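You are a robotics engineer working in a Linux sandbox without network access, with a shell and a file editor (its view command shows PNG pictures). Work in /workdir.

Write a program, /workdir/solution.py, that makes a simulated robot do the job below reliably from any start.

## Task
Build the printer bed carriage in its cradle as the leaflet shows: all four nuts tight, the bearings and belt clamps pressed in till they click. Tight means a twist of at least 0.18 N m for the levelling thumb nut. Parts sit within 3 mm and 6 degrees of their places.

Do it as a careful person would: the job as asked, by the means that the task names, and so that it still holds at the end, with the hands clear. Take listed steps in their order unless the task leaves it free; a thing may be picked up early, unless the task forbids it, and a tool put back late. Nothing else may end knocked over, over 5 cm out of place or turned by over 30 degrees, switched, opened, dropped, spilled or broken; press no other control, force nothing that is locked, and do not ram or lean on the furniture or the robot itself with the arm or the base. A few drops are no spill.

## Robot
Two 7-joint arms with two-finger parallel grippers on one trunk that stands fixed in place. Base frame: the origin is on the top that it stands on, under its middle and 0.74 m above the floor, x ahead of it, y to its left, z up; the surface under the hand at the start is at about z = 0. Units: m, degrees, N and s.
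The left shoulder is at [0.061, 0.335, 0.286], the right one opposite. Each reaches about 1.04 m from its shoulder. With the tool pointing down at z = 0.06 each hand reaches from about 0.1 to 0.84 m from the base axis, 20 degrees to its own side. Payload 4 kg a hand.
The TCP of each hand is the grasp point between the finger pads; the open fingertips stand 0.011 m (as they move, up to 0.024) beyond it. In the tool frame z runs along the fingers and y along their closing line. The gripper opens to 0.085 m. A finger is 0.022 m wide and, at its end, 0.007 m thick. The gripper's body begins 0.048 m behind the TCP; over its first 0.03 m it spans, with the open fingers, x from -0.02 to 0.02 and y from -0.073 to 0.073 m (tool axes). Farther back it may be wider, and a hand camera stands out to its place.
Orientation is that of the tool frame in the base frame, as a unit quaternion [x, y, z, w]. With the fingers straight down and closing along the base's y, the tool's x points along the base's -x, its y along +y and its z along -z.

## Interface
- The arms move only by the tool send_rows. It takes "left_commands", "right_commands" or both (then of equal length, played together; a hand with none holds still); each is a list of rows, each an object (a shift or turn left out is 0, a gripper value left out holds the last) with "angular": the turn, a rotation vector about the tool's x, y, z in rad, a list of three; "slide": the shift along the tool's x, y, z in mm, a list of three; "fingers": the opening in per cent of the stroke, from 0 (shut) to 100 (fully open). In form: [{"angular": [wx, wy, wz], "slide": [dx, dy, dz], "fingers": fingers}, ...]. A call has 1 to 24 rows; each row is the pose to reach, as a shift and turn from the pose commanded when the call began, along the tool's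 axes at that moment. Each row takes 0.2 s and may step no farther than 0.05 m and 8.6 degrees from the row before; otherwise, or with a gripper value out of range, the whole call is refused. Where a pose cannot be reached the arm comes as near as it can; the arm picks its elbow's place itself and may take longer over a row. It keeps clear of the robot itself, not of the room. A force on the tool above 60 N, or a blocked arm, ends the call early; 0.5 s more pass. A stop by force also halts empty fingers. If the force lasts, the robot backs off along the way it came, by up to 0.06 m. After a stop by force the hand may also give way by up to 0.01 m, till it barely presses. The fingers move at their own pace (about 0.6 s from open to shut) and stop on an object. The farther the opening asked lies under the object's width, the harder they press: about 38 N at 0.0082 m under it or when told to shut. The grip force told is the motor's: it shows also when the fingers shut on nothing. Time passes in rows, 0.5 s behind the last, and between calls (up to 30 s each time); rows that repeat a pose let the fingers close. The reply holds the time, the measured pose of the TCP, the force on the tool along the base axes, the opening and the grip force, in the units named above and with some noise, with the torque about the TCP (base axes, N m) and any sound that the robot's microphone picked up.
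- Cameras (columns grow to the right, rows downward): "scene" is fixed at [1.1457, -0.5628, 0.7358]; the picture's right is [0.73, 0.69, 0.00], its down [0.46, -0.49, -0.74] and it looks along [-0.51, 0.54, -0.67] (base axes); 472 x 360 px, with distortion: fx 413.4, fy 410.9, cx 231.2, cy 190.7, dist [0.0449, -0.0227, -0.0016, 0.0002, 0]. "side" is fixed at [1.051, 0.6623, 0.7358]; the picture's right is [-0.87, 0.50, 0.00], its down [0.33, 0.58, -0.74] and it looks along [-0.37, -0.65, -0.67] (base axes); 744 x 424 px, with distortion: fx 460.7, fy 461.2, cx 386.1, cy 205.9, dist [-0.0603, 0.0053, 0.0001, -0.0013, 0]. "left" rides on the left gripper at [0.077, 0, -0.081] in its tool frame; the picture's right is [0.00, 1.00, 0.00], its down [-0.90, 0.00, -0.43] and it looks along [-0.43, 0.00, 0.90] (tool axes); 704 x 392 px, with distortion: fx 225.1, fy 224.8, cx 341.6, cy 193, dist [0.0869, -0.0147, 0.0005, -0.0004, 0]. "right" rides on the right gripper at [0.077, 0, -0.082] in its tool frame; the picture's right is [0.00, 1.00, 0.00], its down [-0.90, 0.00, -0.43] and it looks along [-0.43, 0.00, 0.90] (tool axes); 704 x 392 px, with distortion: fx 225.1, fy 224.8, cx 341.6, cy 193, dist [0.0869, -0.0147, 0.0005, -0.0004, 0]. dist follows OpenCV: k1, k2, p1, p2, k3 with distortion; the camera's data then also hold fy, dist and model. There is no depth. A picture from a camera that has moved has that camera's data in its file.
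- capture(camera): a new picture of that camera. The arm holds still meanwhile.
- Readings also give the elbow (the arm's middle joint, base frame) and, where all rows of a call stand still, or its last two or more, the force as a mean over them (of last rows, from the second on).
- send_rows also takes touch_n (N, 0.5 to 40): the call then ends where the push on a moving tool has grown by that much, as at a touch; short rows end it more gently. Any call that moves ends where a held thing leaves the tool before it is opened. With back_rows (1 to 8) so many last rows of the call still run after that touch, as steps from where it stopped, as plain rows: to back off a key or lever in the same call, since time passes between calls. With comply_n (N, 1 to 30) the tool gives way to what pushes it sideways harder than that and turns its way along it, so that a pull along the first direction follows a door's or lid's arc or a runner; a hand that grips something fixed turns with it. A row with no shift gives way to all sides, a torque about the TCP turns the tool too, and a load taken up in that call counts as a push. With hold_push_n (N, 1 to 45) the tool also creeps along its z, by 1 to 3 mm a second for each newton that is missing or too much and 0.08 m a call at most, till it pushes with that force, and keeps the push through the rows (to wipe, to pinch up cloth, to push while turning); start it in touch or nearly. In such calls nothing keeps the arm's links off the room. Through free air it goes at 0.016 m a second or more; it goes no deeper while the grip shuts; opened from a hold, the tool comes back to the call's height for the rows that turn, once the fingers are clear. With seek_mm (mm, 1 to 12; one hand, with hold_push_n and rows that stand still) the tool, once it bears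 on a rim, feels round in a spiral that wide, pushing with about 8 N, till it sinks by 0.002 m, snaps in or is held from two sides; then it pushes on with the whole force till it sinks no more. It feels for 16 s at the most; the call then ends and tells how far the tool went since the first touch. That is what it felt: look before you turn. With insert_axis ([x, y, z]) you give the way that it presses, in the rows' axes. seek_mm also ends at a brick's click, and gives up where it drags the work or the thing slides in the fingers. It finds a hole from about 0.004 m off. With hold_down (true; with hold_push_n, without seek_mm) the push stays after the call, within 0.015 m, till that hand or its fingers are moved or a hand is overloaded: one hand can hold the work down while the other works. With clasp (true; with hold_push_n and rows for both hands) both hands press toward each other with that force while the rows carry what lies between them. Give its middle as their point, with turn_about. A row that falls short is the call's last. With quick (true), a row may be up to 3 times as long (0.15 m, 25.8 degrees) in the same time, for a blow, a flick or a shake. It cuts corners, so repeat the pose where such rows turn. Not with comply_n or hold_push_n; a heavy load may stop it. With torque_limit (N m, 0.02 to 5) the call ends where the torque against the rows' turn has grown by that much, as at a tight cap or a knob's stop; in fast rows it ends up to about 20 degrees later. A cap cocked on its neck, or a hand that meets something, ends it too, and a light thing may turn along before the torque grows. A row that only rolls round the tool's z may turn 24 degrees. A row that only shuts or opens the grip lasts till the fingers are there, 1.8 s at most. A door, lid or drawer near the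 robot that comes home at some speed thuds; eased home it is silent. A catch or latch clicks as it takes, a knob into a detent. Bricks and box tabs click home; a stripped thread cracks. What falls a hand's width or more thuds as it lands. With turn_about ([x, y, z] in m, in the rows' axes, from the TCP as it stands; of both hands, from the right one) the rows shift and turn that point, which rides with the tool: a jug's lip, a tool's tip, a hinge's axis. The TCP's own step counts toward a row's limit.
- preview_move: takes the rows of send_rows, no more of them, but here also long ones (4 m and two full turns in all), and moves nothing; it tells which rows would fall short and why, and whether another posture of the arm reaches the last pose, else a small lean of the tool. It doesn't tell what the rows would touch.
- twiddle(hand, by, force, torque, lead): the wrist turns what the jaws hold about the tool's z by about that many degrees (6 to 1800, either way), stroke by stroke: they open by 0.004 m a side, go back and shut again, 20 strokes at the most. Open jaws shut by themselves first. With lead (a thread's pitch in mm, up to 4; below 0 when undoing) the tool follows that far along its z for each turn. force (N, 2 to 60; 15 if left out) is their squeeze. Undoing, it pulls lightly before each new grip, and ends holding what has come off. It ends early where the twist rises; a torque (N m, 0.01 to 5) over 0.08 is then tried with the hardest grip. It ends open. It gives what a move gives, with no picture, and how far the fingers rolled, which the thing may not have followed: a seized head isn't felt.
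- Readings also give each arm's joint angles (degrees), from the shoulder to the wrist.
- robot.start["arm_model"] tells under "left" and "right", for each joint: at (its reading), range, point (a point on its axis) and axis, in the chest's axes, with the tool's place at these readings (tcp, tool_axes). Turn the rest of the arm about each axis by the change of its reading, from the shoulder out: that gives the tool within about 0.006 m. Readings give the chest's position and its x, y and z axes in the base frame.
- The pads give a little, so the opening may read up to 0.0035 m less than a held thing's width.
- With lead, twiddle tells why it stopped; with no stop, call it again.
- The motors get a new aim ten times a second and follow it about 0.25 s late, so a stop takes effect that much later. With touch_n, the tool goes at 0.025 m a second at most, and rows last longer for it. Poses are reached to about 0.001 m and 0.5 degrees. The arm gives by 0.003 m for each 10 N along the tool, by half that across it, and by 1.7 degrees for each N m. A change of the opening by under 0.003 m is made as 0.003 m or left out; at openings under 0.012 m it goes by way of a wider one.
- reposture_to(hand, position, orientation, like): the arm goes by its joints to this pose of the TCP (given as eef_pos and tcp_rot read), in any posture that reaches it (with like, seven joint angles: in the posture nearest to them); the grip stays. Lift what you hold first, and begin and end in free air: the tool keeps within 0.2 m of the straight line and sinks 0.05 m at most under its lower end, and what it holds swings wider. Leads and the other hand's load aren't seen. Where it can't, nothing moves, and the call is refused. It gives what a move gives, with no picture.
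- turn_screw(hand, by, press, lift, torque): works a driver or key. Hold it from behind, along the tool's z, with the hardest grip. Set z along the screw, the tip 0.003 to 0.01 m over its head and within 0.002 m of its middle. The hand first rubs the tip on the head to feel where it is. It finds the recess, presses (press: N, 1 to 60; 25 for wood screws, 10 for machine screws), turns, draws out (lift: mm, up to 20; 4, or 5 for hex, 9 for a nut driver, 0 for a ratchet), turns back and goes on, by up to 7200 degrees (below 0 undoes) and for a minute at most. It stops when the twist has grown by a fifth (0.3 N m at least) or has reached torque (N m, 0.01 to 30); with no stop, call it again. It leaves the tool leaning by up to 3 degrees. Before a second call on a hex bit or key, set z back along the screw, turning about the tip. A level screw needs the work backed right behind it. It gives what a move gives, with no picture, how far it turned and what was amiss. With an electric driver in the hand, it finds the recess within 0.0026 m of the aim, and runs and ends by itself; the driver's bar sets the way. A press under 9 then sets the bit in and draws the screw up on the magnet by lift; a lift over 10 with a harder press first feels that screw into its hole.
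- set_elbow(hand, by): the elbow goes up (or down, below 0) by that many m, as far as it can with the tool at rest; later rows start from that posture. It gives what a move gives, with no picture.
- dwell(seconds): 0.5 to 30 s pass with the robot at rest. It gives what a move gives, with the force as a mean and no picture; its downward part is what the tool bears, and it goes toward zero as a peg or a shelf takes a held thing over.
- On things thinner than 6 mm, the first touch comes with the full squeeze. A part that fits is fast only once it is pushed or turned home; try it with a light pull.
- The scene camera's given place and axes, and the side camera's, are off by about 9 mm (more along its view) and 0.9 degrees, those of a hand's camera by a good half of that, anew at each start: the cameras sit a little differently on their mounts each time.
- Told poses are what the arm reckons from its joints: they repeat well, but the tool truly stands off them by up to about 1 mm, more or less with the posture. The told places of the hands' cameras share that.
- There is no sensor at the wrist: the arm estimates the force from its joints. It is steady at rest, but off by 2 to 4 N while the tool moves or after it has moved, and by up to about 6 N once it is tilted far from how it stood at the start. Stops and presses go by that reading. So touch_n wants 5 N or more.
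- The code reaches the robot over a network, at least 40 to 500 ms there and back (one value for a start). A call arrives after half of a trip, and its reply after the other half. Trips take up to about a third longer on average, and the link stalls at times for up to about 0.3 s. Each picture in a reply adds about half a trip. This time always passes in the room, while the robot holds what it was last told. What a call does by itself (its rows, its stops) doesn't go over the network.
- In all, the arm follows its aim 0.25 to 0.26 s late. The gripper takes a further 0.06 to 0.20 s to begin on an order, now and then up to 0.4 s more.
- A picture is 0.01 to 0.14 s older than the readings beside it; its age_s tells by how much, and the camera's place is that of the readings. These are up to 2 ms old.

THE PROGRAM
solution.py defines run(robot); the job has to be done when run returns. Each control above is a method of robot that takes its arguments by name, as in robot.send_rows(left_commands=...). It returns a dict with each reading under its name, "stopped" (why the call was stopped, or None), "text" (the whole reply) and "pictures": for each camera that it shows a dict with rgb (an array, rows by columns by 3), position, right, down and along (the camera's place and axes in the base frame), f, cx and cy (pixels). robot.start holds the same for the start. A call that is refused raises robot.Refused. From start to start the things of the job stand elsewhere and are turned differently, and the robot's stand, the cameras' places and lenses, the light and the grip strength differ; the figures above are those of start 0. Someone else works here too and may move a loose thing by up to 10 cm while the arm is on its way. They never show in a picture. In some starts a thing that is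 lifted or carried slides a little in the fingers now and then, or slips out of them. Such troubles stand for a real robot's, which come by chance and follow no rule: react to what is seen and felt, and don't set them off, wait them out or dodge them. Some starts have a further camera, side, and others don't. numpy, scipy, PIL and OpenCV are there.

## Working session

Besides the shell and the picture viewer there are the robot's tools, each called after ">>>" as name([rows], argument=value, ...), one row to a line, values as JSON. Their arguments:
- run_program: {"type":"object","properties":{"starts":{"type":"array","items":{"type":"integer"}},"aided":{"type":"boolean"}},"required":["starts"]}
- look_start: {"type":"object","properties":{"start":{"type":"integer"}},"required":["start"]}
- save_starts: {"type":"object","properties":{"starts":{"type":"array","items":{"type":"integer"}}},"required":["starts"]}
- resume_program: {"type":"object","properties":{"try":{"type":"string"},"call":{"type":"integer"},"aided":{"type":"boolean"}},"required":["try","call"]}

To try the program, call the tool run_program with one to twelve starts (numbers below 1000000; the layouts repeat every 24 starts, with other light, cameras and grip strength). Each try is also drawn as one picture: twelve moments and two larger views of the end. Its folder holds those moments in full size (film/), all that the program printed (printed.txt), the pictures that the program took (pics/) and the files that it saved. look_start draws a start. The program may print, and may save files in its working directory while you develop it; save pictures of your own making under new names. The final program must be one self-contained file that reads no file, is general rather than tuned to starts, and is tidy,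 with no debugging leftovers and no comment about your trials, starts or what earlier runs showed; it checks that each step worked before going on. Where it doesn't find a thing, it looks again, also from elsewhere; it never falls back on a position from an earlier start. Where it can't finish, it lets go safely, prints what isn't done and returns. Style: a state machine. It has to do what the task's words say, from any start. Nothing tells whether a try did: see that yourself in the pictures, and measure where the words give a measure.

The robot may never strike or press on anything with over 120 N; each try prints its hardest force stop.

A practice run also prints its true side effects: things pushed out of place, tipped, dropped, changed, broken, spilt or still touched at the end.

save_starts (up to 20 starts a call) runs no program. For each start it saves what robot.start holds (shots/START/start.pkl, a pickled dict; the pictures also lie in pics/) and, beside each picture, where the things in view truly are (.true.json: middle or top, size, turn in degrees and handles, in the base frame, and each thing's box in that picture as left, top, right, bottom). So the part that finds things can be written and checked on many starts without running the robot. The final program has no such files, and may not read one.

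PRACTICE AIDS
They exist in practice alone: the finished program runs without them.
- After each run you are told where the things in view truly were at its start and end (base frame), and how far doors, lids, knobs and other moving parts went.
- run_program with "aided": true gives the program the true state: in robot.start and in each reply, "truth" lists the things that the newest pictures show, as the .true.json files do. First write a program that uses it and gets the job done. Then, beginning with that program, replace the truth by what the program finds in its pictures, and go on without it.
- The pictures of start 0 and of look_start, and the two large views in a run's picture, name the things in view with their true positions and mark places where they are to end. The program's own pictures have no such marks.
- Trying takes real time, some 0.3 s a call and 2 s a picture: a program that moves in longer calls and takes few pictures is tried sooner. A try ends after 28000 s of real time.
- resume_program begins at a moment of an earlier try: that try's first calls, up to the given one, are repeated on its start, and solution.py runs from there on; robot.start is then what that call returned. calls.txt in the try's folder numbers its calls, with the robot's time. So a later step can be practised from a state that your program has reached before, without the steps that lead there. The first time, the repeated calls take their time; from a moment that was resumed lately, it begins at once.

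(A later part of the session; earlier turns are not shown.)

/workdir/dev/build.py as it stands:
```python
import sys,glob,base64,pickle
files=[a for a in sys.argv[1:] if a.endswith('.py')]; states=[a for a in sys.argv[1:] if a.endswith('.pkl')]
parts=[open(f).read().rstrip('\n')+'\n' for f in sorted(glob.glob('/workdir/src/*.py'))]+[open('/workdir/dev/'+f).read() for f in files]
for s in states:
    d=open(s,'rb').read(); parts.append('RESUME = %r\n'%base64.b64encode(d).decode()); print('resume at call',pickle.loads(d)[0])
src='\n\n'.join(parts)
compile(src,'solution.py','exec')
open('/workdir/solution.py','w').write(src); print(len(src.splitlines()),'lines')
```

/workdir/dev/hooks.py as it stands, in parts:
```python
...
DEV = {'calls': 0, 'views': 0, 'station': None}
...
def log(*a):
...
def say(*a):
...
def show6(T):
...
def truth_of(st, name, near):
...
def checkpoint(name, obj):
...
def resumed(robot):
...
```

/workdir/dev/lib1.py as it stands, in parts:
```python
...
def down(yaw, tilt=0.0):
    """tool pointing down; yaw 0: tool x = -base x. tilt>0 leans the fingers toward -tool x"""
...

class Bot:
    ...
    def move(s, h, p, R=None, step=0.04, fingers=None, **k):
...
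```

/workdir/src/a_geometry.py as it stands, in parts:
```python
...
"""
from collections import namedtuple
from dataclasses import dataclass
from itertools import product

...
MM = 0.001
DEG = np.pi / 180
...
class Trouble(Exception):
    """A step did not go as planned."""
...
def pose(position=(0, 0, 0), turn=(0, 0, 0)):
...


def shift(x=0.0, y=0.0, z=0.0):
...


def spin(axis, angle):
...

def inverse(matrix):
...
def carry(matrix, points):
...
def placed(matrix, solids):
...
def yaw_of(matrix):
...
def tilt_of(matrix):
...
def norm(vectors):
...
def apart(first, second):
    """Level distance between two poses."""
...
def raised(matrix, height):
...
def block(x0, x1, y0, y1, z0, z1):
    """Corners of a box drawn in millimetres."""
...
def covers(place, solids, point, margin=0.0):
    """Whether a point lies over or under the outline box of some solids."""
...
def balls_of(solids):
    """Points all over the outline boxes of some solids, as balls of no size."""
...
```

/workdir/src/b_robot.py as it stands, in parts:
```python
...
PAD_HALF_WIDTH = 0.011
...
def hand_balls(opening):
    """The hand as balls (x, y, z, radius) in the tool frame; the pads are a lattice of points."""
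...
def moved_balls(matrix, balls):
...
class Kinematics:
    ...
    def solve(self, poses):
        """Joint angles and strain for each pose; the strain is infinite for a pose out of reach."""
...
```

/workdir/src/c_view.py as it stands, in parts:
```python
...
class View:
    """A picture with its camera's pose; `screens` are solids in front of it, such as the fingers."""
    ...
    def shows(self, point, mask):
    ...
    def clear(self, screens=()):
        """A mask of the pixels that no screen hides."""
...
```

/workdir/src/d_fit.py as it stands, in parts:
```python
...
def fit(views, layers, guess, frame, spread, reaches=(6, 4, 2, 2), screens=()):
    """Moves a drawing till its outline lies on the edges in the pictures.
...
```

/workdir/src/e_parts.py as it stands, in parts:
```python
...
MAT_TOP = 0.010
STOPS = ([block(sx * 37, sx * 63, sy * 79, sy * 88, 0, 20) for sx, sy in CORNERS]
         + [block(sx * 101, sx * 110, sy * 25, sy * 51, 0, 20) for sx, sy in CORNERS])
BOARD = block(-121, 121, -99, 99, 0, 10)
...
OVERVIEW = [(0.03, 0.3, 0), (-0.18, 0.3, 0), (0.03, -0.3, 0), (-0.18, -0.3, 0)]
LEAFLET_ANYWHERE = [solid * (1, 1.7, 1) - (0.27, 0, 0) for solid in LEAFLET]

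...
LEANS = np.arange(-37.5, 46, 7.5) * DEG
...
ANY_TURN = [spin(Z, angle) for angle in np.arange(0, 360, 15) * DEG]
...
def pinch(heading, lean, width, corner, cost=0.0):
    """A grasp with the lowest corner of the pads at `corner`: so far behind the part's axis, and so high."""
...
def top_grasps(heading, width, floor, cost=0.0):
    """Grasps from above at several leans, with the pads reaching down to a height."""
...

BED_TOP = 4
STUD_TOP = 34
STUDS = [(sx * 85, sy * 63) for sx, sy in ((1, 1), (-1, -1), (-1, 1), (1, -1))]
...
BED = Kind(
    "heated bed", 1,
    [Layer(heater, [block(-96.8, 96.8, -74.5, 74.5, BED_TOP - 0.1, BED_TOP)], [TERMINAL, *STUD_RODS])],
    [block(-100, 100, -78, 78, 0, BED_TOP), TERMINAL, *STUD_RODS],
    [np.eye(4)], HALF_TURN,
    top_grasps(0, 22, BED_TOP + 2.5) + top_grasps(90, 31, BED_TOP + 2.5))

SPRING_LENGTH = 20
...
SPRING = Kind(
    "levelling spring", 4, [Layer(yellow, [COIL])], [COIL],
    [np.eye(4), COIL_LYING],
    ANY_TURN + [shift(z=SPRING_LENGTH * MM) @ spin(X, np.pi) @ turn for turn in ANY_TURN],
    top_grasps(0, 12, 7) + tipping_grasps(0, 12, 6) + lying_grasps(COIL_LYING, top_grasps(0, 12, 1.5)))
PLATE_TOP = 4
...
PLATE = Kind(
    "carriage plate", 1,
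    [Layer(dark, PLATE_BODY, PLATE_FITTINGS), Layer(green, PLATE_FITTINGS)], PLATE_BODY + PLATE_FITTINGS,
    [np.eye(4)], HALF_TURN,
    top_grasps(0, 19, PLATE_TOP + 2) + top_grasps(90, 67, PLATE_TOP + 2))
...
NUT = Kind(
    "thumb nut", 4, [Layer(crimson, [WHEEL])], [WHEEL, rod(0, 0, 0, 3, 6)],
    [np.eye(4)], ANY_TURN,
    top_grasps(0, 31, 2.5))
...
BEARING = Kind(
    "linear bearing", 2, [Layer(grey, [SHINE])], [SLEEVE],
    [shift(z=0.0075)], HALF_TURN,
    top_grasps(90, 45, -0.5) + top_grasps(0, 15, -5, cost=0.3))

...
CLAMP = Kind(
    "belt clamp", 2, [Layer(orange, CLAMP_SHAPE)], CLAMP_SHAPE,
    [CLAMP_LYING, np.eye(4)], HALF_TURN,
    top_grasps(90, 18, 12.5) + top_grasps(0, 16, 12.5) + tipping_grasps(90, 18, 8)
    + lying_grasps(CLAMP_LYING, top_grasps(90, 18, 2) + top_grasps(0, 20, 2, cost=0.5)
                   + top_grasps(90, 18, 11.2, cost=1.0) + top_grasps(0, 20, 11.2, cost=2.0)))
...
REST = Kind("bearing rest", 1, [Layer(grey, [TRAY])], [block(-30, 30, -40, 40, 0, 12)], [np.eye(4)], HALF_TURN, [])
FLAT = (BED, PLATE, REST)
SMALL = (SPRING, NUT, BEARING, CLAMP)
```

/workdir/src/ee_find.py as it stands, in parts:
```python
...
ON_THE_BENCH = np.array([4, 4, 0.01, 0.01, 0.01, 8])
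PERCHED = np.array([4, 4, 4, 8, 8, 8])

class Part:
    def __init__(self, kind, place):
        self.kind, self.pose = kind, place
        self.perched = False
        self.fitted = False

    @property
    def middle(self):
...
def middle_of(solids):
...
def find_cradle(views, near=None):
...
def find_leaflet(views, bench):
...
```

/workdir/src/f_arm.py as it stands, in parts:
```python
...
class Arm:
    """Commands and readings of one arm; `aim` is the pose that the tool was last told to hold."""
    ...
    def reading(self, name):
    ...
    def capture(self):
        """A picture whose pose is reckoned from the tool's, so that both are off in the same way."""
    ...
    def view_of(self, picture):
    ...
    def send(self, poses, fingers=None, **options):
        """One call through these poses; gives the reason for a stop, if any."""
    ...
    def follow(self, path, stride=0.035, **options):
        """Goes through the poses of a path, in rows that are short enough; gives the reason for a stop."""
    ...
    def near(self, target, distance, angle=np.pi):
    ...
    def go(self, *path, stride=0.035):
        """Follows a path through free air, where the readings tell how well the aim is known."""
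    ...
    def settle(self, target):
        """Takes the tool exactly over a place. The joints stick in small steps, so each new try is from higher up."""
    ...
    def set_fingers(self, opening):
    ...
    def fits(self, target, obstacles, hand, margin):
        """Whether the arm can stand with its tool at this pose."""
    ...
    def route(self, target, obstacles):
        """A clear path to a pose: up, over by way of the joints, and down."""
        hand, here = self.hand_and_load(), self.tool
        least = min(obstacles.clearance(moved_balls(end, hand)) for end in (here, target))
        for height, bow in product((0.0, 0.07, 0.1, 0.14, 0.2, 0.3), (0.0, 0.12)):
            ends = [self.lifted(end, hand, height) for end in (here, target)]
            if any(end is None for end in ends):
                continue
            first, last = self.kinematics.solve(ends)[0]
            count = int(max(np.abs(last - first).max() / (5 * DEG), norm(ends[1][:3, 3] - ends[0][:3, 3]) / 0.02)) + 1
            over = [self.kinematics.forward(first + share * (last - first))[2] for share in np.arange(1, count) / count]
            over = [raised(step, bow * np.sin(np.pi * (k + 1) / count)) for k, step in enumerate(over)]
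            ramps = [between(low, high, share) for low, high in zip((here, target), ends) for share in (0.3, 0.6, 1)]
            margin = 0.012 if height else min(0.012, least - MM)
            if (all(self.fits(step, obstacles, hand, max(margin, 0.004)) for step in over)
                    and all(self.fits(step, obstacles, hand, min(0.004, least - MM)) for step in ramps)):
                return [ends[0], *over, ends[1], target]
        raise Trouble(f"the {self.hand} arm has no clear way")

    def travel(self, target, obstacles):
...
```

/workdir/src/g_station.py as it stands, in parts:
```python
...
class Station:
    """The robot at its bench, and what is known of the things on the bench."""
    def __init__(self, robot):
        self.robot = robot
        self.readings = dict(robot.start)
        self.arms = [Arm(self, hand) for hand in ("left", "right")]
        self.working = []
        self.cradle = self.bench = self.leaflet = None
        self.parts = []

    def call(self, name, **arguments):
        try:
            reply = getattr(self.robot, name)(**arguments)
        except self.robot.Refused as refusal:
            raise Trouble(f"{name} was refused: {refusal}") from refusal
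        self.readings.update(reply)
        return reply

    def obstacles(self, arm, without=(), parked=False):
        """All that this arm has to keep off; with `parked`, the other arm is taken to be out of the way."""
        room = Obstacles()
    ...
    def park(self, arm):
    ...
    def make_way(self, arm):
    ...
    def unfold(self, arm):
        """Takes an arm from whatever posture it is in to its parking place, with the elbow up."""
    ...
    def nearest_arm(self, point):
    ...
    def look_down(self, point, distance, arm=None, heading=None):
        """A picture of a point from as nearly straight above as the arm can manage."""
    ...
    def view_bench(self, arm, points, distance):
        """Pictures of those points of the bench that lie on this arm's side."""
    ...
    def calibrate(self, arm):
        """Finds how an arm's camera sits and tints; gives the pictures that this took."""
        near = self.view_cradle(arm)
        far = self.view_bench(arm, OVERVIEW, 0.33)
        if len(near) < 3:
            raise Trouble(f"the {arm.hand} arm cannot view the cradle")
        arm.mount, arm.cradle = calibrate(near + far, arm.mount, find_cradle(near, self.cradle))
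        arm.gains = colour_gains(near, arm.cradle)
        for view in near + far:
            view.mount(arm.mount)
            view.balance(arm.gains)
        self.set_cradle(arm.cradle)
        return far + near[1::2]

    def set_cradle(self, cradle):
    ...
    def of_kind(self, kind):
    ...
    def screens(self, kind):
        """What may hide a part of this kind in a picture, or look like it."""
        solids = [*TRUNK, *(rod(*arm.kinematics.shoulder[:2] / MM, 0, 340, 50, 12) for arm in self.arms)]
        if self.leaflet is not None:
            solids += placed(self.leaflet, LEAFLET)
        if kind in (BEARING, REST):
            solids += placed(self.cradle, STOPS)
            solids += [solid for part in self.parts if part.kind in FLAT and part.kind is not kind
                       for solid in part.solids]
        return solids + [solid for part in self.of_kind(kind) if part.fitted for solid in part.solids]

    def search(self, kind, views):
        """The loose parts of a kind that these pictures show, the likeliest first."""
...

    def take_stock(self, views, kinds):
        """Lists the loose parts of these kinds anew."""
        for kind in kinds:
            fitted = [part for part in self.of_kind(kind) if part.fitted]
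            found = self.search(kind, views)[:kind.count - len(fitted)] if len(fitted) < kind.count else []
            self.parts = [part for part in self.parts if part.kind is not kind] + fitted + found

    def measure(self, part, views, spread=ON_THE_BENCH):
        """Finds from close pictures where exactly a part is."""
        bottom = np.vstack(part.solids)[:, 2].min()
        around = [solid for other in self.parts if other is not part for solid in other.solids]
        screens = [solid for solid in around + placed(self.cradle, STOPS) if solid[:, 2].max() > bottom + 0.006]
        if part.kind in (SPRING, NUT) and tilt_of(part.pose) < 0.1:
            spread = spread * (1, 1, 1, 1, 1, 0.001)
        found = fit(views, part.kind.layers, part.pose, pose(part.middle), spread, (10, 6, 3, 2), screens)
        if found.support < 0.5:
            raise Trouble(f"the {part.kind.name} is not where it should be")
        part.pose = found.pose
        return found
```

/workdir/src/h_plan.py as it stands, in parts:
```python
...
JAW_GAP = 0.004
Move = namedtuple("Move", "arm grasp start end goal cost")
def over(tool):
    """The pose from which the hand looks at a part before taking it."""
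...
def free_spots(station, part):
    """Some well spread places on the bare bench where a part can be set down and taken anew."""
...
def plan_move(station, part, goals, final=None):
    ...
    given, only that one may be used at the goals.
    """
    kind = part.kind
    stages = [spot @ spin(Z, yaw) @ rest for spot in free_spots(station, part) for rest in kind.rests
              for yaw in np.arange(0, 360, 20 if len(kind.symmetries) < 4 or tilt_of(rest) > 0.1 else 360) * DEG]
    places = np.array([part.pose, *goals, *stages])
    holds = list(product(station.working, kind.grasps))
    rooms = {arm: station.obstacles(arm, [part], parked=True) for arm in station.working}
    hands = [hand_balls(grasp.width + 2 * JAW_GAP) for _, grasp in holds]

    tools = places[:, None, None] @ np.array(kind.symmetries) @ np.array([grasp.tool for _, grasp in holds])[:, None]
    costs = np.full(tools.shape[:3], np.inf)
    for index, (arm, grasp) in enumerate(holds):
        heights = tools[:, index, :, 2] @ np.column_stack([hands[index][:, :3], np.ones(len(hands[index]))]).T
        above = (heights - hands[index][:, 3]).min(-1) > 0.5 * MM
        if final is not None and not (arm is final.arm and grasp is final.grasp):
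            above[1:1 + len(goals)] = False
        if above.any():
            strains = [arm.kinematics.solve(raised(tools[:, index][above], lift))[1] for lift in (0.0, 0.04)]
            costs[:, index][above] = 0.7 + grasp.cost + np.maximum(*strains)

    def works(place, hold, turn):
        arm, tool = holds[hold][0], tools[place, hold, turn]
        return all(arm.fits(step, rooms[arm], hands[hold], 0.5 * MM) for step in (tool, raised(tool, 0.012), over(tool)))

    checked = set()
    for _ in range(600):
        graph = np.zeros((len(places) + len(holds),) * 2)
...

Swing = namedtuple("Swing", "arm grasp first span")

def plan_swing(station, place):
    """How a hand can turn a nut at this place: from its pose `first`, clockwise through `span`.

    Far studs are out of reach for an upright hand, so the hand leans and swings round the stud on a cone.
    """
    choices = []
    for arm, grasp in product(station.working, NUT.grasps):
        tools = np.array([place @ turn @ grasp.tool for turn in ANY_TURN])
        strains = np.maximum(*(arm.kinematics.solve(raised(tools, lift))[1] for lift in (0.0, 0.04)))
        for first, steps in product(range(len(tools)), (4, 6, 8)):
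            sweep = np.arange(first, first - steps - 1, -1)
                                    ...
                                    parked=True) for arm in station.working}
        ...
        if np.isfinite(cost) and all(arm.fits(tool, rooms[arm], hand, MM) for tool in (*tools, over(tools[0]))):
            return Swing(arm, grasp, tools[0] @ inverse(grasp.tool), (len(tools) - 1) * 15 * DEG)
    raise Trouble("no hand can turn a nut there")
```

```bash
cd /workdir && ls v/ start0/pics runs/016_start0 | head -80; tail -40 runs/016_start0/log.txt | cut -c1-260
```

```text
runs/016_start0:
calls.txt
film
film.png
log.txt
pics
printed.txt
solution.py
state_bearing_on.pkl
view001.pkl
view002.pkl
view003.pkl
view004.pkl

start0/pics:
000_left.json
000_left.png
000_right.json
000_right.png
000_scene.json
000_scene.png
000_side.json
000_side.png

v/:
a.png
b.png
layouts.png
m_left.png
m_scene.png
[578 1340s] PRESS 5 height -0.2 F [-4.4  1.8 10.1] []
[579 1341s] send_rows left 3  [646.7  69.3  66.8] F [-5.1  2.1 11.6] T [ 0.02  0.01 -0.09] w14.9 g38  
[579 1341s] PRESS 6 height -0.2 F [-5.1  2.1 11.6] []
[580 1342s] send_rows left 3  [646.7  69.2  66.8] F [-5.7  2.4 13. ] T [ 0.03  0.04 -0.11] w14.9 g38  
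[580 1342s] PRESS 7 height -0.2 F [-5.7  2.4 13. ] []
[581 1343s] send_rows left 3  [646.8  69.2  66.8] F [-6.3  2.8 14.8] T [ 0.    0.05 -0.12] w14.9 g38  
[581 1343s] PRESS 8 height -0.2 F [-6.3  2.8 14.8] []
[582 1344s] send_rows left 3  [646.8  69.1  66.8] F [-7.2  3.1 16.3] T [ 0.05  0.04 -0.11] w14.9 g38  
[582 1344s] PRESS 9 height -0.2 F [-7.2  3.1 16.3] []
[583 1345s] send_rows left 3  [646.8  69.1  66.8] F [-7.8  3.5 17.6] T [ 0.02  0.06 -0.13] w14.9 g38  
[583 1345s] PRESS 10 height -0.2 F [-7.8  3.5 17.6] []
[584 1346s] send_rows left 3  [646.8  69.   66.8] F [-8.4  3.8 18.9] T [ 0.04  0.09 -0.08] w14.9 g38  
[584 1346s] PRESS 11 height -0.2 F [-8.4  3.8 18.9] []
[585 1348s] send_rows left 3  [646.8  69.   66.8] F [-7.3  2.9 19.7] T [ 0.03  0.09 -0.07] w14.9 g38  {'heard': 'snap'}
[585 1348s] PRESS 12 height -0.2 F [-7.3  2.9 19.7] ['heard: snap']
[586 1349s] send_rows left 3  [646.7  68.9  66.8] F [-8.   3.2 21.2] T [ 0.03  0.12 -0.07] w14.9 g38  
[586 1349s] PRESS 13 height -0.2 F [-8.   3.2 21.2] []
[587 1350s] send_rows left 3  [646.7  68.9  66.8] F [-8.6  3.5 22.6] T [ 0.04  0.14 -0.04] w14.9 g38  
[587 1350s] PRESS 14 height -0.2 F [-8.6  3.5 22.6] []
[588 1351s] send_rows left 3  [647.1  67.4  61. ] F [-15.2   6.5  37.4] T [-0.1   0.44  0.1 ] w14.9 g38  
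[588 1351s] PRESS 15 height -6.0 F [-15.2   6.5  37.4] []
[590 1352s] view 4 left
[590 1352s] truth ([0.648, 0.069, 0.047], 90.0, 2)
[591 1353s] send_rows left 1  [647.2  67.3  61. ] F [-10.    4.5  26.5] T [-0.16  0.31  0.12] w14.9 g38  
[592 1355s] send_rows left 1  [646.6  67.7  61.4] F [ 0.3  0.8 -0.8] T [-0.28  0.19 -0.09] w23.5 g0  
[593 1357s] send_rows left 7  [646.   69.2  89.1] F [ 0.6 -0.6 -1.7] T [-0.01  0.22  0.02] w22.8 g0  
[593 1357s] Traceback (most recent call last):
  File "solution.py", line 1451, in run
    try: experiment(robot)
         ~~~~~~~~~~^^^^^^^
  File "solution.py", line 1479, in experiment
    h.let_go(); p.pose = place; p.fitted = True
    ~~~~~~~~^^
  File "solution.py", line 1329, in let_go
    self.arm.go(raised(tool, 0.012), over(tool), stride=0.008)
    ~~~~~~~~~~~^^^^^^^^^^^^^^^^^^^^^^^^^^^^^^^^^^^^^^^^^^^^^^^
  File "solution.py", line 916, in go
    raise Trouble(f"the {self.hand} arm did not arrive: {stopped or 'it fell short'}")
<run_path>.Trouble: the left arm did not arrive: it fell short
```

View /workdir/start0/pics/000_side.png

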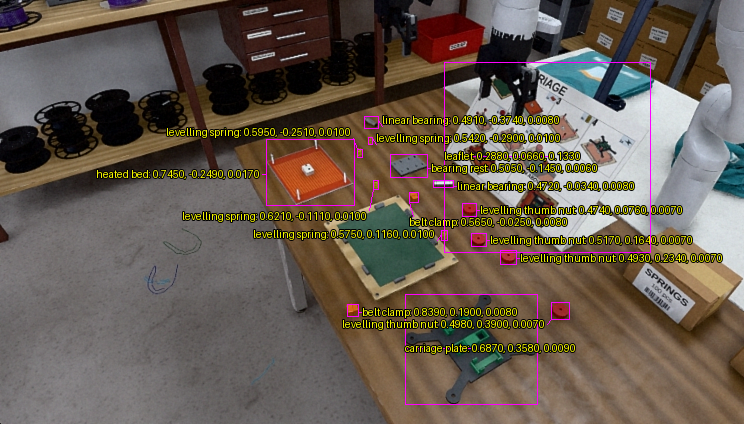

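```bash
cd /workdir && python3 - <<'EOF'
import re
def sub(f,a,b,n=1):
    s=open(f).read(); assert s.count(a)>=1,(f,a); open(f,'w').write(s.replace(a,b) if n==0 else s.replace(a,b,n))
f='src/e_parts.py'
sub(f,'BED_TOP = 4\n','BED_TOP = 3\n')
sub(f,'block(-96.8, 96.8, -74.5, 74.5, BED_TOP - 0.1, BED_TOP)','block(-96.8, 96.8, -74.5, 74.5, 3.9, 4)')
sub(f,'top_grasps(0, 22, BED_TOP + 2.5) + top_grasps(90, 31, BED_TOP + 2.5)','top_grasps(0, 22, 6.5) + top_grasps(90, 31, 6.5)')
sub(f,'top_grasps(90, 45, -0.5) + top_grasps(0, 15, -5, cost=0.3)','top_grasps(0, 15, -5) + top_grasps(90, 45, -4, cost=0.5)')
sub(f,'''SMALL = (SPRING, NUT, BEARING, CLAMP)''','''SMALL = (SPRING, NUT, BEARING, CLAMP)

# The leaflet's steps, in order: the seats of each kind in the frame of its base (None for the cradle),
# and how far over its seat a part meets the rim of its way in.
Fitting = namedtuple("Fitting", "base seats depth")
STACK = (BED_TOP + SPRING_LENGTH) * MM
NUT_ENTRY = 0.0045
ASSEMBLY = {
    BED: Fitting(None, [shift(z=MAT_TOP)], 0.010),
    SPRING: Fitting(BED, [shift(x * MM, y * MM, BED_TOP * MM) for x, y in STUDS], 0.031),
    PLATE: Fitting(BED, [shift(z=STACK)], 0.011),
    NUT: Fitting(BED, [shift(x * MM, y * MM, STACK + PLATE_TOP * MM + NUT_ENTRY) for x, y in STUDS], 0.0025),
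    BEARING: Fitting(PLATE, [shift(0, side * 0.044, 0.0145) for side in (1, -1)], 0.007),
    CLAMP: Fitting(PLATE, [shift(side * 0.023, 0, PLATE_TOP * MM) for side in (1, -1)], 0.009)}''')
f='src/ee_find.py'
sub(f,'''        self.perched = False
        self.fitted = False
''','''        self.fitted = False
        self.fast = False
''')
sub(f,'PERCHED = np.array([4, 4, 4, 8, 8, 8])','PERCHED = np.array([4, 4, 4, 0.01, 8, 8])')
f='src/f_arm.py'
sub(f,'''        for height, bow in product((0.0, 0.07, 0.1, 0.14, 0.2, 0.3), (0.0, 0.12)):
''','''        heights = (0.0, 0.06, 0.075, 0.1, 0.14, 0.2, 0.3)
        for height, bow in product(heights if apart(here, target) < 0.05 else heights[1:], (0.0, 0.12)):
''')
f='src/g_station.py'
sub(f,'''        self.parts = []

    def call''','''        self.parts = []
        self.sounds = []
        self.failed_holds = Counter()

    def call''')
sub(f,'''        self.readings.update(reply)
        return reply
''','''        self.readings.update(reply)
        if "heard" in reply:
            self.sounds.append(str(reply["heard"]))
        return reply
''')
sub(f,'''        if part.kind in (SPRING, NUT) and tilt_of(part.pose) < 0.1:
            spread = spread * (1, 1, 1, 1, 1, 0.001)
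        found = fit(views, part.kind.layers, part.pose, pose(part.middle), spread, (10, 6, 3, 2), screens)
''','''        if part.kind in (SPRING, NUT) and abs(part.pose[2, 2]) > 0.99:
            spread = spread * (1, 1, 1, 1, 1, 0.001)
        frame = pose(part.middle, Z * yaw_of(part.pose))
        found = fit(views, part.kind.layers, part.pose, frame, spread, (10, 6, 3, 2), screens)
''')
sub('src/a_geometry.py','from collections import namedtuple\nfrom dataclasses import dataclass\n','from collections import Counter, namedtuple\nfrom dataclasses import dataclass\n')
f='src/h_plan.py'
sub(f,'''    hands = [hand_balls(grasp.width + 2 * JAW_GAP) for _, grasp in holds]
''','''    hands = [np.vstack([hand_balls(grasp.width + gap) for gap in (0, 2 * JAW_GAP)]) for _, grasp in holds]
''')
sub(f,'''0.7 + grasp.cost + np.maximum(*strains)''','''0.7 + grasp.cost + station.failed_holds[arm, id(grasp)] + np.maximum(*strains)''')
EOF
cat > src/i_handle.py <<'EOF'
# ---------------------------------------------------------------- handling parts

IN_THE_HAND = np.array([2, 0.5, 2, 1, 6, 1])
TOUCH = 6


class Hold:
    """A part in a hand; `seat` is its pose in the tool frame, and `seen` how it showed when it was taken."""

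    def __init__(self, station, part, move):
        self.station, self.part, self.arm, self.grasp = station, part, move.arm, move.grasp
        self.seat = self.seen = inverse(move.grasp.tool)
        self.origin, self.landing = move.start @ self.seat, move.end @ self.seat
        self.opening = move.grasp.width + 2 * JAW_GAP
        part.pose = self.origin

    @property
    def gripping(self):
        return self.arm.reading("grasp_force") > 5 and self.arm.opening > 0.004

    def tool_for(self, place):
        return place @ inverse(self.seat)

    def approach(self):
        """Looks at the part from close by and brings the open fingers down round it."""
        station, part, arm = self.station, self.part, self.arm
        station.make_way(arm)
        arm.set_fingers(self.opening)
        arm.travel(over(self.tool_for(part.pose)), station.obstacles(arm))
        expected = part.pose
        station.measure(part, [arm.capture()])
        if apart(part.pose, expected) > 0.008:
            raise Trouble(f"the {part.kind.name} has moved")
        self.origin, tool = part.pose, self.tool_for(part.pose)
        arm.settle(raised(tool, 0.012))
        if arm.follow([tool], stride=0.002, touch_n=TOUCH) and not arm.near(tool, 0.002):
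            raise Trouble(f"the fingers met something beside the {part.kind.name}")

    def take(self):
        arm, kind = self.arm, self.part.kind
        self.approach()
        arm.set_fingers(0.0)
        if abs(arm.opening - self.grasp.width + 0.001) > 0.003:
            arm.set_fingers(max(self.opening, arm.opening + 2 * JAW_GAP))
            raise Trouble(f"the fingers missed the {kind.name}")
        self.seat = self.seen = pose((inverse(arm.tool) @ self.tool_for(self.origin))[:3, 3] * (1, 0, 1)) @ self.seat
        self.seen = self.sight(arm.capture()).pose
        if kind in FLAT:
            self.seat = self.seen
        arm.load = moved_balls(self.seat, balls_of(kind.bulk))
        arm.go(raised(arm.aim, 0.02), stride=0.006)
        self.feel()

    def feel(self):
        if not self.gripping:
            raise Trouble(f"the {self.part.kind.name} slipped out of the fingers")

    def sight(self, view):
        """How the part sits in the hand, going by a picture."""
        found = fit([view], self.part.kind.layers, view.tool @ self.seen, view.tool, IN_THE_HAND, (8, 4, 2, 2))
        return found._replace(pose=inverse(view.tool) @ found.pose)

    def bring_over(self, place, height):
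        """Takes the part over a place; gives a picture from there, and follows the part if it has slid."""
        self.arm.travel(self.tool_for(raised(place, height)), self.station.obstacles(self.arm, [self.part]))
        view = self.arm.capture()
        self.feel()
        found = self.sight(view)
        if self.part.kind in FLAT and found.support > 0.5:
            self.seat = self.seen = found.pose
        self.part.pose = view.tool @ self.seat
        return view

    def height_over(self, place):
        self.part.pose = self.arm.tool @ self.seat
        return self.part.pose[2, 3] - place[2, 3]

    def lower(self, place, start):
        """Lowers the part straight to a place till it bears; gives how far over that place it is then."""
        self.arm.settle(self.tool_for(raised(place, start)))
        self.feel()
        self.arm.follow([self.tool_for(raised(place, -0.002))], stride=0.0015, touch_n=TOUCH)
        return self.height_over(place)

    def insert(self, place, depth):
        """Lowers the part into its seat, feeling for the way in if it bears on the rim; gives the height left."""
        arm = self.arm
        if self.lower(place, depth + 0.004) > depth / 2:
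            arm.send([arm.aim] * 3, seek_mm=3, hold_push_n=8, insert_axis=(-arm.aim[2, :3]).tolist())
        return self.height_over(place)

    def let_go(self):
        self.arm.set_fingers(max(self.opening, self.arm.opening + 2 * JAW_GAP))
        self.arm.load = np.zeros((0, 4))
        tool = self.arm.aim
        self.arm.go(raised(tool, 0.012), over(tool), stride=0.008)

    def put_down(self, place):
        self.bring_over(place, 0.02)
        if self.lower(place, 0.01) > 0.008:
            raise Trouble(f"something is in the way of the {self.part.kind.name}")
        self.let_go()
        self.part.pose = place


def press_home(station, part):
    """Presses on a part with shut fingertips, harder each time, till it clicks; tells whether it did."""
    top = np.append(part.middle[:2], np.vstack(part.solids)[:, 2].max())
    choices = [(arm, pose(top) @ turn @ pinch(0, lean, 0, (0 if lean else PAD_HALF_WIDTH / MM, 0)).tool, lean)
               for arm in station.working for turn in ANY_TURN for lean in LEANS]
    costs = [3 * lean ** 2 + max(arm.kinematics.solve([raised(tool, 0.02), raised(tool, -0.03)])[1])
             + 0.2 * apart(arm.tool, tool) for arm, tool, lean in choices]
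    for index in np.argsort(costs)[:np.isfinite(costs).sum()]:
        arm, tool, _ = choices[index]
        if arm.fits(tool, station.obstacles(arm, [part], parked=True), hand_balls(0.0), 0.003):
            break
    else:
        raise Trouble(f"no hand can press on the {part.kind.name}")
    station.make_way(arm)
    arm.set_fingers(0.0)
    arm.travel(raised(tool, 0.02), station.obstacles(arm))
    station.sounds.clear()
    for force in (24, 33, 42):
        arm.go(raised(tool, 0.005), stride=0.01)
        arm.follow([raised(tool, -0.04)], stride=0.002, touch_n=force)
        if station.sounds:
            break
    arm.go(raised(tool, 0.03), stride=0.01)
    return bool(station.sounds)
EOF
cat > dev/x_press.py <<'EOF'
def experiment(robot):
    st, h, place = resumed(robot)
    st.sounds = []; st.failed_holds = Counter()
    bed, plate = st.of_kind(BED)[0], st.of_kind(PLATE)[0]
    p = h.part
    h.let_go(); p.pose = place; p.fitted = True
    say('click', press_home(st, p), st.sounds)
    h.arm.capture(); log('truth', truth_of(st, 'linear', place[:3, 3]), place[:3, 3])
    for kind in (BEARING, CLAMP, CLAMP):
        f = ASSEMBLY[kind]
        goals = [g for g in (plate.pose @ s for s in f.seats) if not any(q.fitted and apart(q.pose, g) < 0.01 for q in st.of_kind(kind))]
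        p = [q for q in st.of_kind(kind) if not q.fitted][0]
        vs = [st.look_down(p.middle, 0.13, heading=a * DEG) for a in (-45, 45)]
        q = min(st.search(kind, vs), key=lambda q: norm(q.middle - p.middle)); p.pose = q.pose
        log(kind.name, p.middle, yaw_of(p.pose) / DEG, tilt_of(p.pose) / DEG, truth_of(st, kind.name, p.middle))
        for _ in range(4):
            m = plan_move(st, p, goals); h = Hold(st, p, m); h.take()
            if m.goal is not None: break
            h.put_down(h.landing)
        local = inverse(plate.pose) @ h.landing
        st.measure(plate, [h.bring_over(h.landing, f.depth + 0.01)])
        place = plate.pose @ local
        say(kind.name, h.insert(place, f.depth) * 1e3)
        h.let_go(); p.pose = place; p.fitted = True
        h.arm.capture(); log('truth', truth_of(st, kind.name, place[:3, 3]), p.middle)
        say('click', press_home(st, p), st.sounds)
        h.arm.capture(); log('truth', truth_of(st, kind.name, place[:3, 3]), p.middle)
    for a in st.working: st.park(a)
EOF
cat >> dev/hooks.py <<'EOF'
_sight = Hold.sight
def _dev_sight(self, view):
    f = _sight(self, view)
    mid = carry(view.tool @ self.seat, middle_of(self.part.kind.bulk))
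    t = truth_of(self.station, self.part.kind.name, mid)
    log('sight', self.part.kind.name, 'sup %.2f n %d' % (f.support, f.count), 'slip', show6(f.pose @ inverse(self.seen)), 'true-seat', t and ((np.array(t[0]) - mid) * 1e3, t[2]))
    return f
Hold.sight = _dev_sight
_plan = plan_move
def plan_move(station, part, *a, **k):
    t = time.time(); m = _plan(station, part, *a, **k)
    f = lambda T: round(np.degrees(np.arctan2(T[2, 0], -T[2, 2])))
    log('PLAN', part.kind.name, m.arm.hand, 'w%.0f' % (m.grasp.width * 1e3), 'lean', f(m.start), f(m.end), 'from', m.start[:3, 3] * 1e3, 'to', m.end[:3, 3] * 1e3, 'goal', m.goal, 'cost %.1f' % m.cost, '%.1fs' % (time.time() - t))
    return m
_insert = Hold.insert
def _dev_insert(self, place, depth):
    r = _insert(self, place, depth); log('INSERT', self.part.kind.name, '%.1f' % (r * 1e3), 'off', (self.part.pose - place)[:2, 3] * 1e3); return r
Hold.insert = _dev_insert
EOF
python3 dev/build.py hooks.py x_base.py x_press.py runs/016_start0/state_bearing_on.pkl
```

```text
resume at call 573
1583 lines
```

>>> resume_program(try="016_start0", call=573, aided=true)

```text
start 0: the program ran to its end; ended at 1361 s after 13 calls; force stops 0; side effects: none; picture: runs/017_start0/film.png
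truly, at the start (base frame, m): heated bed middle [0.745, -0.249, 0.017], turned 92.0 degrees; levelling spring middle [0.621, -0.111, 0.01], turned -41.0 degrees; levelling spring middle [0.575, 0.116, 0.01], turned -86.0 degrees; levelling spring middle [0.595, -0.251, 0.01], turned 16.0 degrees; levelling spring middle [0.542, -0.29, 0.01], turned -25.0 degrees; carriage plate middle [0.687, 0.358, 0.009], turned 1.0 degrees; levelling thumb nut middle [0.493, 0.234, 0.007], turned 101.0 degrees; levelling thumb nut middle [0.474, 0.076, 0.007], turned 55.0 degrees; levelling thumb nut middle [0.498, 0.39, 0.007], turned -35.0 degrees; levelling thumb nut middle [0.517, 0.164, 0.007], turned 167.0 degrees; linear bearing middle [0.472, -0.034, 0.008], turned 153.0 degrees; belt clamp middle [0.839, 0.19, 0.008], turned 72.0 degrees; linear bearing middle [0.491, -0.374, 0.008], turned 101.0 degrees; belt clamp middle [0.565, -0.025, 0.008], turned -10.0 degrees; leaflet middle [0.288, 0.066, 0.133], turned 91.0 degrees; bearing rest middle [0.505, -0.145, 0.006], turned 90.0 degrees
truly, at the end (base frame, m): heated bed middle [0.69, 0.07, 0.027], turned 89.0 degrees; levelling spring middle [0.625, -0.015, 0.023], turned 48.0 degrees; carriage plate middle [0.691, 0.069, 0.042], turned -91.0 degrees; levelling thumb nut middle [0.754, 0.154, 0.043], turned 47.0 degrees; levelling thumb nut middle [0.752, -0.016, 0.043], turned 76.0 degrees; levelling thumb nut middle [0.628, 0.155, 0.043], turned 165.0 degrees; levelling thumb nut middle [0.626, -0.015, 0.043], turned 96.0 degrees; linear bearing middle [0.647, 0.069, 0.048], turned 90.0 degrees; belt clamp middle [0.839, 0.19, 0.008], turned 72.0 degrees; linear bearing middle [0.491, -0.374, 0.008], turned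 101.0 degrees; belt clamp middle [0.565, -0.025, 0.008], turned -10.0 degrees; small stock carton middle [0.26, 0.47, 0.045], turned 90.0 degrees; small stock carton middle [0.26, 0.71, 0.045], turned 87.0 degrees; tapered face pane middle [0.568, 0.876, 0.08], turned 86.0 degrees
click True ['snap']
~^^^^^^^
  File "solution.py", line 1566, in experiment
    q = min(st.search(kind, vs), key=lambda q: norm(q.middle - p.middle)); p.pose = q.pose
            ~~~~~~~~~^^^^^^^^^^
  File "solution.py", line 1150, in search
    places = [place for _, place in find_small(kind, views, self.screens(kind), self.floor)]
                                    ~~~~~~~~~~^^^^^^^^^^^^^^^^^^^^^^^^^^^^^^^^^^^^^^^^^^^^^
  File "solution.py", line 811, in find_small
    clear = {view: view.clear(screens) for view in views}
                   ^^^^^^^^^^
AttributeError: 'NoneType' object has no attribute 'clear'
```

```bash
cd /workdir && python3 - <<'EOF'
def sub(f,a,b,n=1):
    s=open(f).read(); assert s.count(a)>=1,(f,a); open(f,'w').write(s.replace(a,b) if n==0 else s.replace(a,b,n))
f='src/g_station.py'
sub(f,'''    def take_stock(self, views, kinds):
        """Lists the loose parts of these kinds anew."""
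        for kind in kinds:
            fitted = [part for part in self.of_kind(kind) if part.fitted]
            found = self.search(kind, views)[:kind.count - len(fitted)] if len(fitted) < kind.count else []
            self.parts = [part for part in self.parts if part.kind is not kind] + fitted + found
''','''    def take_stock(self, views):
        """Lists the loose parts anew."""
        self.parts = [part for part in self.parts if part.fitted]
        for kind in FLAT + SMALL:
            missing = kind.count - len(self.of_kind(kind))
            self.parts += self.search(kind, views)[:missing] if missing else []

    def loose(self, kind):
        return [part for part in self.of_kind(kind) if not part.fitted]

    def view_closely(self, point, distance=0.16):
        """Pictures of a point from two sides."""
        arm = self.nearest_arm(point)
        outward = point[:2] - arm.kinematics.shoulder[:2]
        views = [self.look_down(point, distance, arm, np.arctan2(outward[1], outward[0]) + swing * DEG)
                 for swing in (-60, 60)]
        if None in views:
            raise Trouble("no camera can be brought close")
        return views

    def inspect(self, part):
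        """Finds from close by how a small part lies, and whether it leans on something."""
        views = self.view_closely(part.middle)
        found = [other for other in self.search(part.kind, views) if norm(other.middle - part.middle) < 0.025]
        if not found:
            raise Trouble(f"the {part.kind.name} is not where it should be")
        part.pose = level = found[0].pose
        self.measure(part, views, PERCHED)
        change = inverse(level) @ part.pose
        if abs(change[2, 0]) < np.sin(5 * DEG) and abs(part.pose[2, 3] - level[2, 3]) < 0.003:
            part.pose = level
''')
sub(f,'''        if kind in (BEARING, REST):
            solids += placed(self.cradle, STOPS)
            solids += [solid for part in self.parts if part.kind in FLAT and part.kind is not kind
                       for solid in part.solids]
        return solids + [solid for part in self.of_kind(kind) if part.fitted for solid in part.solids]
''','''        if kind in (BEARING, REST):
            solids += placed(self.cradle, STOPS)
            solids += [solid for part in self.parts if part.kind in FLAT for solid in part.solids]
        return solids + [solid for part in self.parts if part.fitted for solid in part.solids]
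''')
f='src/h_plan.py'
sub(f,'''Swing = namedtuple("Swing", "arm grasp first span")''','''Swing = namedtuple("Swing", "arm grasp yaw span")''')
sub(f,'''"""How a hand can turn a nut at this place: from its pose `first`, clockwise through `span`.''','''"""How a hand can turn a nut at this place: clockwise from `yaw` through `span`.''')
sub(f,'''Swing(arm, grasp, tools[0] @ inverse(grasp.tool), (len''','''Swing(arm, grasp, yaw_of(tools[0] @ inverse(grasp.tool)), (len''')
EOF
cat >> src/i_handle.py <<'EOF'


THREAD_LEAD = 0.0008
TIGHT = 0.22


def tighten(station, swing, axis):
    """Turns a nut down its stud, stroke by stroke, till the pads slip on it; the hand starts round the nut.

    `axis` is the pose of the nut when it is down. The twist is how much the torque drops as the fingers open.
    """
    arm, opening = swing.arm, swing.grasp.width + 2 * JAW_GAP
    angles = np.linspace(swing.yaw, swing.yaw - swing.span, int(swing.span / (8.4 * DEG)) + 2)
    height = (arm.aim @ inverse(swing.grasp.tool))[2, 3] - axis[2, 3]
    twists = []
    for _ in range(int(10 * 2 * np.pi / swing.span)):
        sweep = [pose(axis[:3, 3] + max(height, 0) * Z, Z * angle) @ swing.grasp.tool for angle in angles]
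        if twists:
            arm.go(*sweep[-2::-1])
        if arm.send([arm.aim] + [raised(tool, -MM) for tool in sweep[1:]], fingers=0.0):
            raise Trouble("the hand was stopped while it turned a nut")
        if abs(arm.opening - swing.grasp.width + 0.001) > 0.003:
            raise Trouble("the nut is not between the fingers")
        loaded = arm.reading("torque")[2]
        arm.set_fingers(opening)
        twists.append(loaded - arm.reading("torque")[2])
        height -= THREAD_LEAD * swing.span / (2 * np.pi)
        if len(twists) >= 3 and min(twists[-3:]) > TIGHT:
            return
    raise Trouble("a nut does not get tight")
EOF
cat > src/j_job.py <<'EOF'
# ---------------------------------------------------------------- the job

PATIENCE = 8


class Job:
    """The state machine. Each state is a method that does one step, checks it and returns the next state."""

    def __init__(self, robot):
        self.station = Station(robot)
        self.hold = None
        self.swing = None
        self.views = []
        self.troubles = 0

    def run(self, state):
        while state is not None:
            try:
                state = state()
            except Trouble as trouble:
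                state = self.after(trouble)

    def after(self, trouble):
        print(f"Trouble: {trouble}.")
        self.troubles += 1
        return self.recover if self.troubles <= PATIENCE else self.finish

    # ------------------------------------------------------------ what is due

    def base_of(self, kind):
        return self.station.of_kind(ASSEMBLY[kind].base)[0]

    def free_seats(self, kind):
        frame = self.station.cradle if kind is BED else self.base_of(kind).pose
        taken = [part.pose for part in self.station.of_kind(kind) if part.fitted]
        return [frame @ seat for seat in ASSEMBLY[kind].seats
                if all(apart(frame @ seat, place) > 0.015 for place in taken)]

    @property
    def due(self):
        """The kind of part that the leaflet's first unfinished step is about."""
        for kind in ASSEMBLY:
            if sum(part.fast for part in self.station.of_kind(kind)) < kind.count:
                return kind
        return None

    @property
    def unfastened(self):
        return next((part for part in self.station.parts if part.fitted and not part.fast), None)

    @property
    def in_the_way(self):
        return next((part for part in self.station.parts if not part.fitted and part.kind in SMALL
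                     and part.kind is not self.due and covers(self.station.cradle, [BOARD], part.middle, 0.005)), None)

    def choose(self):
        if self.due is None:
            return self.finish
        if self.unfastened is not None:
            return self.tighten_nut if self.due is NUT else self.press_in
        if not self.station.loose(self.due):
            return self.look_again
        if self.in_the_way is not None:
            return self.clear_cradle
        return self.fit_nut if self.due is NUT else self.fit_part

    # ------------------------------------------------------------ looking round

    def locate(self):
        """Finds the cradle, and so which arms have work to do."""
        station = self.station
        pictures = dict(station.robot.start["pictures"])
        views = [arm.view_of(pictures.pop(arm.hand)) for arm in station.arms]
        station.set_cradle(find_cradle(views + [View(picture) for picture in pictures.values()]))
        station.working = [arm for arm in station.arms
                           if norm(arm.kinematics.shoulder[:2] - station.cradle[:2, 3]) < 0.88]
        return self.calibrate

    def calibrate(self):
        station = self.station
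        for arm in station.working:
            station.unfold(arm)
        self.views = [view for arm in station.working for view in station.calibrate(arm)]
        station.leaflet = find_leaflet(self.views, station.bench)
        station.take_stock(self.views)
        return self.choose

    def survey(self):
        station = self.station
        self.views = [view for arm in station.working for view in station.view_bench(arm, OVERVIEW, 0.33)]
        station.take_stock(self.views)
        return self.choose

    def look_again(self):
        """Goes over the bench from lower down till the part that is due shows."""
        station = self.station
        self.views = []
        for arm in station.working:
            self.views += station.view_bench(arm, CLOSE_VIEWS, 0.24)
        station.take_stock(self.views)
        if not station.loose(self.due):
            raise Trouble(f"no {self.due.name} is in sight")
        return self.choose

    # ------------------------------------------------------------ assembling

    def take(self, parts, goals, final=None):
        """Takes one of these parts, and sets it down and takes it anew till it is held right for a goal."""
        station = self.station
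        part = parts[self.troubles % len(parts)]
        if part.kind in (BEARING, CLAMP):
            station.inspect(part)
        for _ in range(5):
            move = plan_move(station, part, goals, final)
            self.hold = Hold(station, part, move)
            self.hold.take()
            if move.goal is not None:
                return self.hold
            self.hold.put_down(self.hold.landing)
        raise Trouble(f"the {part.kind.name} does not come to lie right")

    def clear_cradle(self):
        part = self.in_the_way
        hold = self.take([part], [spot @ spin(Z, yaw * DEG) @ part.kind.rests[0]
                                  for spot in free_spots(self.station, part) for yaw in (0, 45, 90, 135)])
        hold.put_down(hold.landing)
        self.hold = None
        self.station.measure(part, [hold.arm.capture()])
        return self.choose

    def fit_part(self):
        """Lays the bed, a spring, the plate, a bearing or a belt clamp into its seat."""
        station, kind = self.station, self.due
        depth = ASSEMBLY[kind].depth
        hold = self.take(station.loose(kind), self.free_seats(kind))
        view = hold.bring_over(hold.landing, depth + 0.01)
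        if kind is BED:
            place = hold.arm.cradle @ inverse(station.cradle) @ hold.landing
        else:
            base = self.base_of(kind)
            seat = inverse(base.pose) @ hold.landing
            station.measure(base, [view])
            place = base.pose @ seat
        if hold.insert(place, depth) > depth / 2:
            raise Trouble(f"the {kind.name} does not go in")
        hold.let_go()
        part, self.hold = hold.part, None
        part.pose = place
        if kind not in (BEARING, CLAMP):
            station.measure(part, [hold.arm.capture()])
            if apart(part.pose, place) > 0.004:
                raise Trouble(f"the {kind.name} lies beside its place")
            part.fast, self.troubles = True, 0
        part.fitted = True
        return self.choose

    def press_in(self):
        part = self.unfastened
        part.fitted = part.fast = press_home(self.station, part)
        if not part.fast:
            raise Trouble(f"the {part.kind.name} does not click in")
        self.troubles = 0
        return self.choose

    def fit_nut(self):
        """Sets a nut on a stud, aiming by pictures of the bed from both ends of the hand's swing."""
        station, bed = self.station, self.base_of(NUT)
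        goal = self.free_seats(NUT)[0]
        seat, swing = inverse(bed.pose) @ goal, plan_swing(station, raised(goal, -NUT_ENTRY))
        nuts = sorted(station.loose(NUT), key=lambda nut: norm(nut.middle - swing.arm.kinematics.shoulder))
        hold = self.take(nuts, [goal], swing)
        station.measure(bed, [hold.bring_over(pose(goal[:3, 3], Z * yaw), 0.018)
                              for yaw in (swing.yaw - swing.span, swing.yaw)])
        place = pose((bed.pose @ seat)[:3, 3], Z * swing.yaw)
        if hold.insert(place, ASSEMBLY[NUT].depth) > 0.008:
            raise Trouble("the thumb nut does not go on its stud")
        hold.part.pose = pose(np.append(hold.part.pose[:2, 3], place[2, 3] - NUT_ENTRY))
        hold.part.fitted, self.swing = True, swing
        hold.arm.load = np.zeros((0, 4))
        return self.tighten_nut

    def tighten_nut(self):
        station, nut = self.station, self.unfastened
        if self.hold is None:
            tool = pose(nut.pose[:3, 3], Z * self.swing.yaw) @ self.swing.grasp.tool
            self.hold = Hold(station, nut, Move(self.swing.arm, self.swing.grasp, tool, tool, 0, 0.0))
            self.hold.approach()
        tighten(station, self.swing, nut.pose)
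        nut.fast, self.troubles = True, 0
        self.hold.let_go()
        self.hold = None
        return self.choose

    # ------------------------------------------------------------ when things go wrong

    def free_hands(self):
        """Sets down what is held and draws the hand back."""
        hold, self.hold = self.hold, None
        if hold is None:
            return
        self.station.failed_holds[hold.arm, id(hold.grasp)] += 0.4
        try:
            if hold.gripping and not hold.part.fitted:
                hold.arm.go(raised(hold.arm.aim, 0.035), stride=0.006)
                hold.put_down(hold.origin)
                return
        except Trouble as trouble:
            print(f"Trouble: {trouble}.")
        hold.let_go()

    def recover(self):
        self.free_hands()
        return self.survey

    def finish(self):
        self.troubles = PATIENCE
        try:
            self.free_hands()
            for arm in self.station.working:
                self.station.park(arm)
        except Trouble as trouble:
            print(f"Trouble: {trouble}.")
        for kind in ASSEMBLY:
            done = sum(part.fast for part in self.station.of_kind(kind))
            if done < kind.count:
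                print(f"Not done: {kind.name}, {done} of {kind.count} fitted.")
        if self.due is None:
            print("The bed carriage is built.")


def run(robot):
    job = Job(robot)
    job.run(job.locate)
EOF
python3 - <<'EOF'
def sub(f,a,b,n=1):
    s=open(f).read(); assert s.count(a)>=1,(f,a); open(f,'w').write(s.replace(a,b) if n==0 else s.replace(a,b,n))
sub('/workdir/src/e_parts.py','LEAFLET_ANYWHERE =','CLOSE_VIEWS = [(x, y * side, 0) for y in (0.46, 0.23, 0, -0.23, -0.46) for x, side in ((0.05, 1), (-0.2, 1))]\nLEAFLET_ANYWHERE =')
EOF
cat > dev/x_job.py <<'EOF'
_tighten = tighten
def tighten(station, swing, axis):
    rec = []; arm = swing.arm; sf = Arm.set_fingers
    def spy(self, o):
        a = self.reading('torque')[2]; sf(self, o); rec.append((a, self.reading('torque')[2]))
    Arm.set_fingers = spy
    try: _tighten(station, swing, axis)
    finally:
        Arm.set_fingers = sf
        log('TIGHTEN', arm.hand, 'span %.0f' % (swing.span / DEG), 'turns %.1f' % (len(rec) * swing.span / 2 / np.pi), 'twist', ' '.join('%.0f' % (100 * (a - b)) for a, b in rec), '| loaded', ' '.join('%.0f' % (100 * a) for a, b in rec))
def dev_run(job, state):
    n = 0
    while state is not None:
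        name = state.__name__
        if name != 'choose': log('STATE', name, getattr(job.due, 'name', None))
        if name == 'choose' and job.station.cradle is not None:
            v, job.views = job.views, []; checkpoint('c%04d' % DEV['calls'], job); job.views = v
        try: state = state()
        except Trouble as e:
            log('TROUBLE', e); state = job.after(e)
            n += 1
            if n > globals().get('MAX_TROUBLES', 6): say('too many'); return
_stock = Station.take_stock
def _dev_stock(self, views):
    _stock(self, views); log('STOCK', [(p.kind.name.split()[-1], *np.round(p.middle * 1e3).astype(int).tolist()) for p in self.parts if not p.fitted])
Station.take_stock = _dev_stock
def run(robot):
    try:
        job = resumed(robot)
        if job is None:
            job = Job(robot); DEV['station'] = job.station; state = job.locate
        else:
            if not isinstance(job, Job):
                st = job[0] if isinstance(job, tuple) else job
                st.sounds = []; st.failed_holds = Counter()
                for p in st.parts: p.fast = p.fitted
                job = Job.__new__(Job); job.__dict__.update(station=st, hold=None, swing=None, views=[], troubles=0)
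            state = job.choose
        if 'prepare' in globals(): state = prepare(job) or state
        dev_run(job, state)
    except Exception:
        log(traceback.format_exc()); print(traceback.format_exc()[-500:])
EOF
python3 dev/build.py hooks.py x_job.py runs/015_start0/state_nuts.pkl
```

```text
resume at call 550
1850 lines
```

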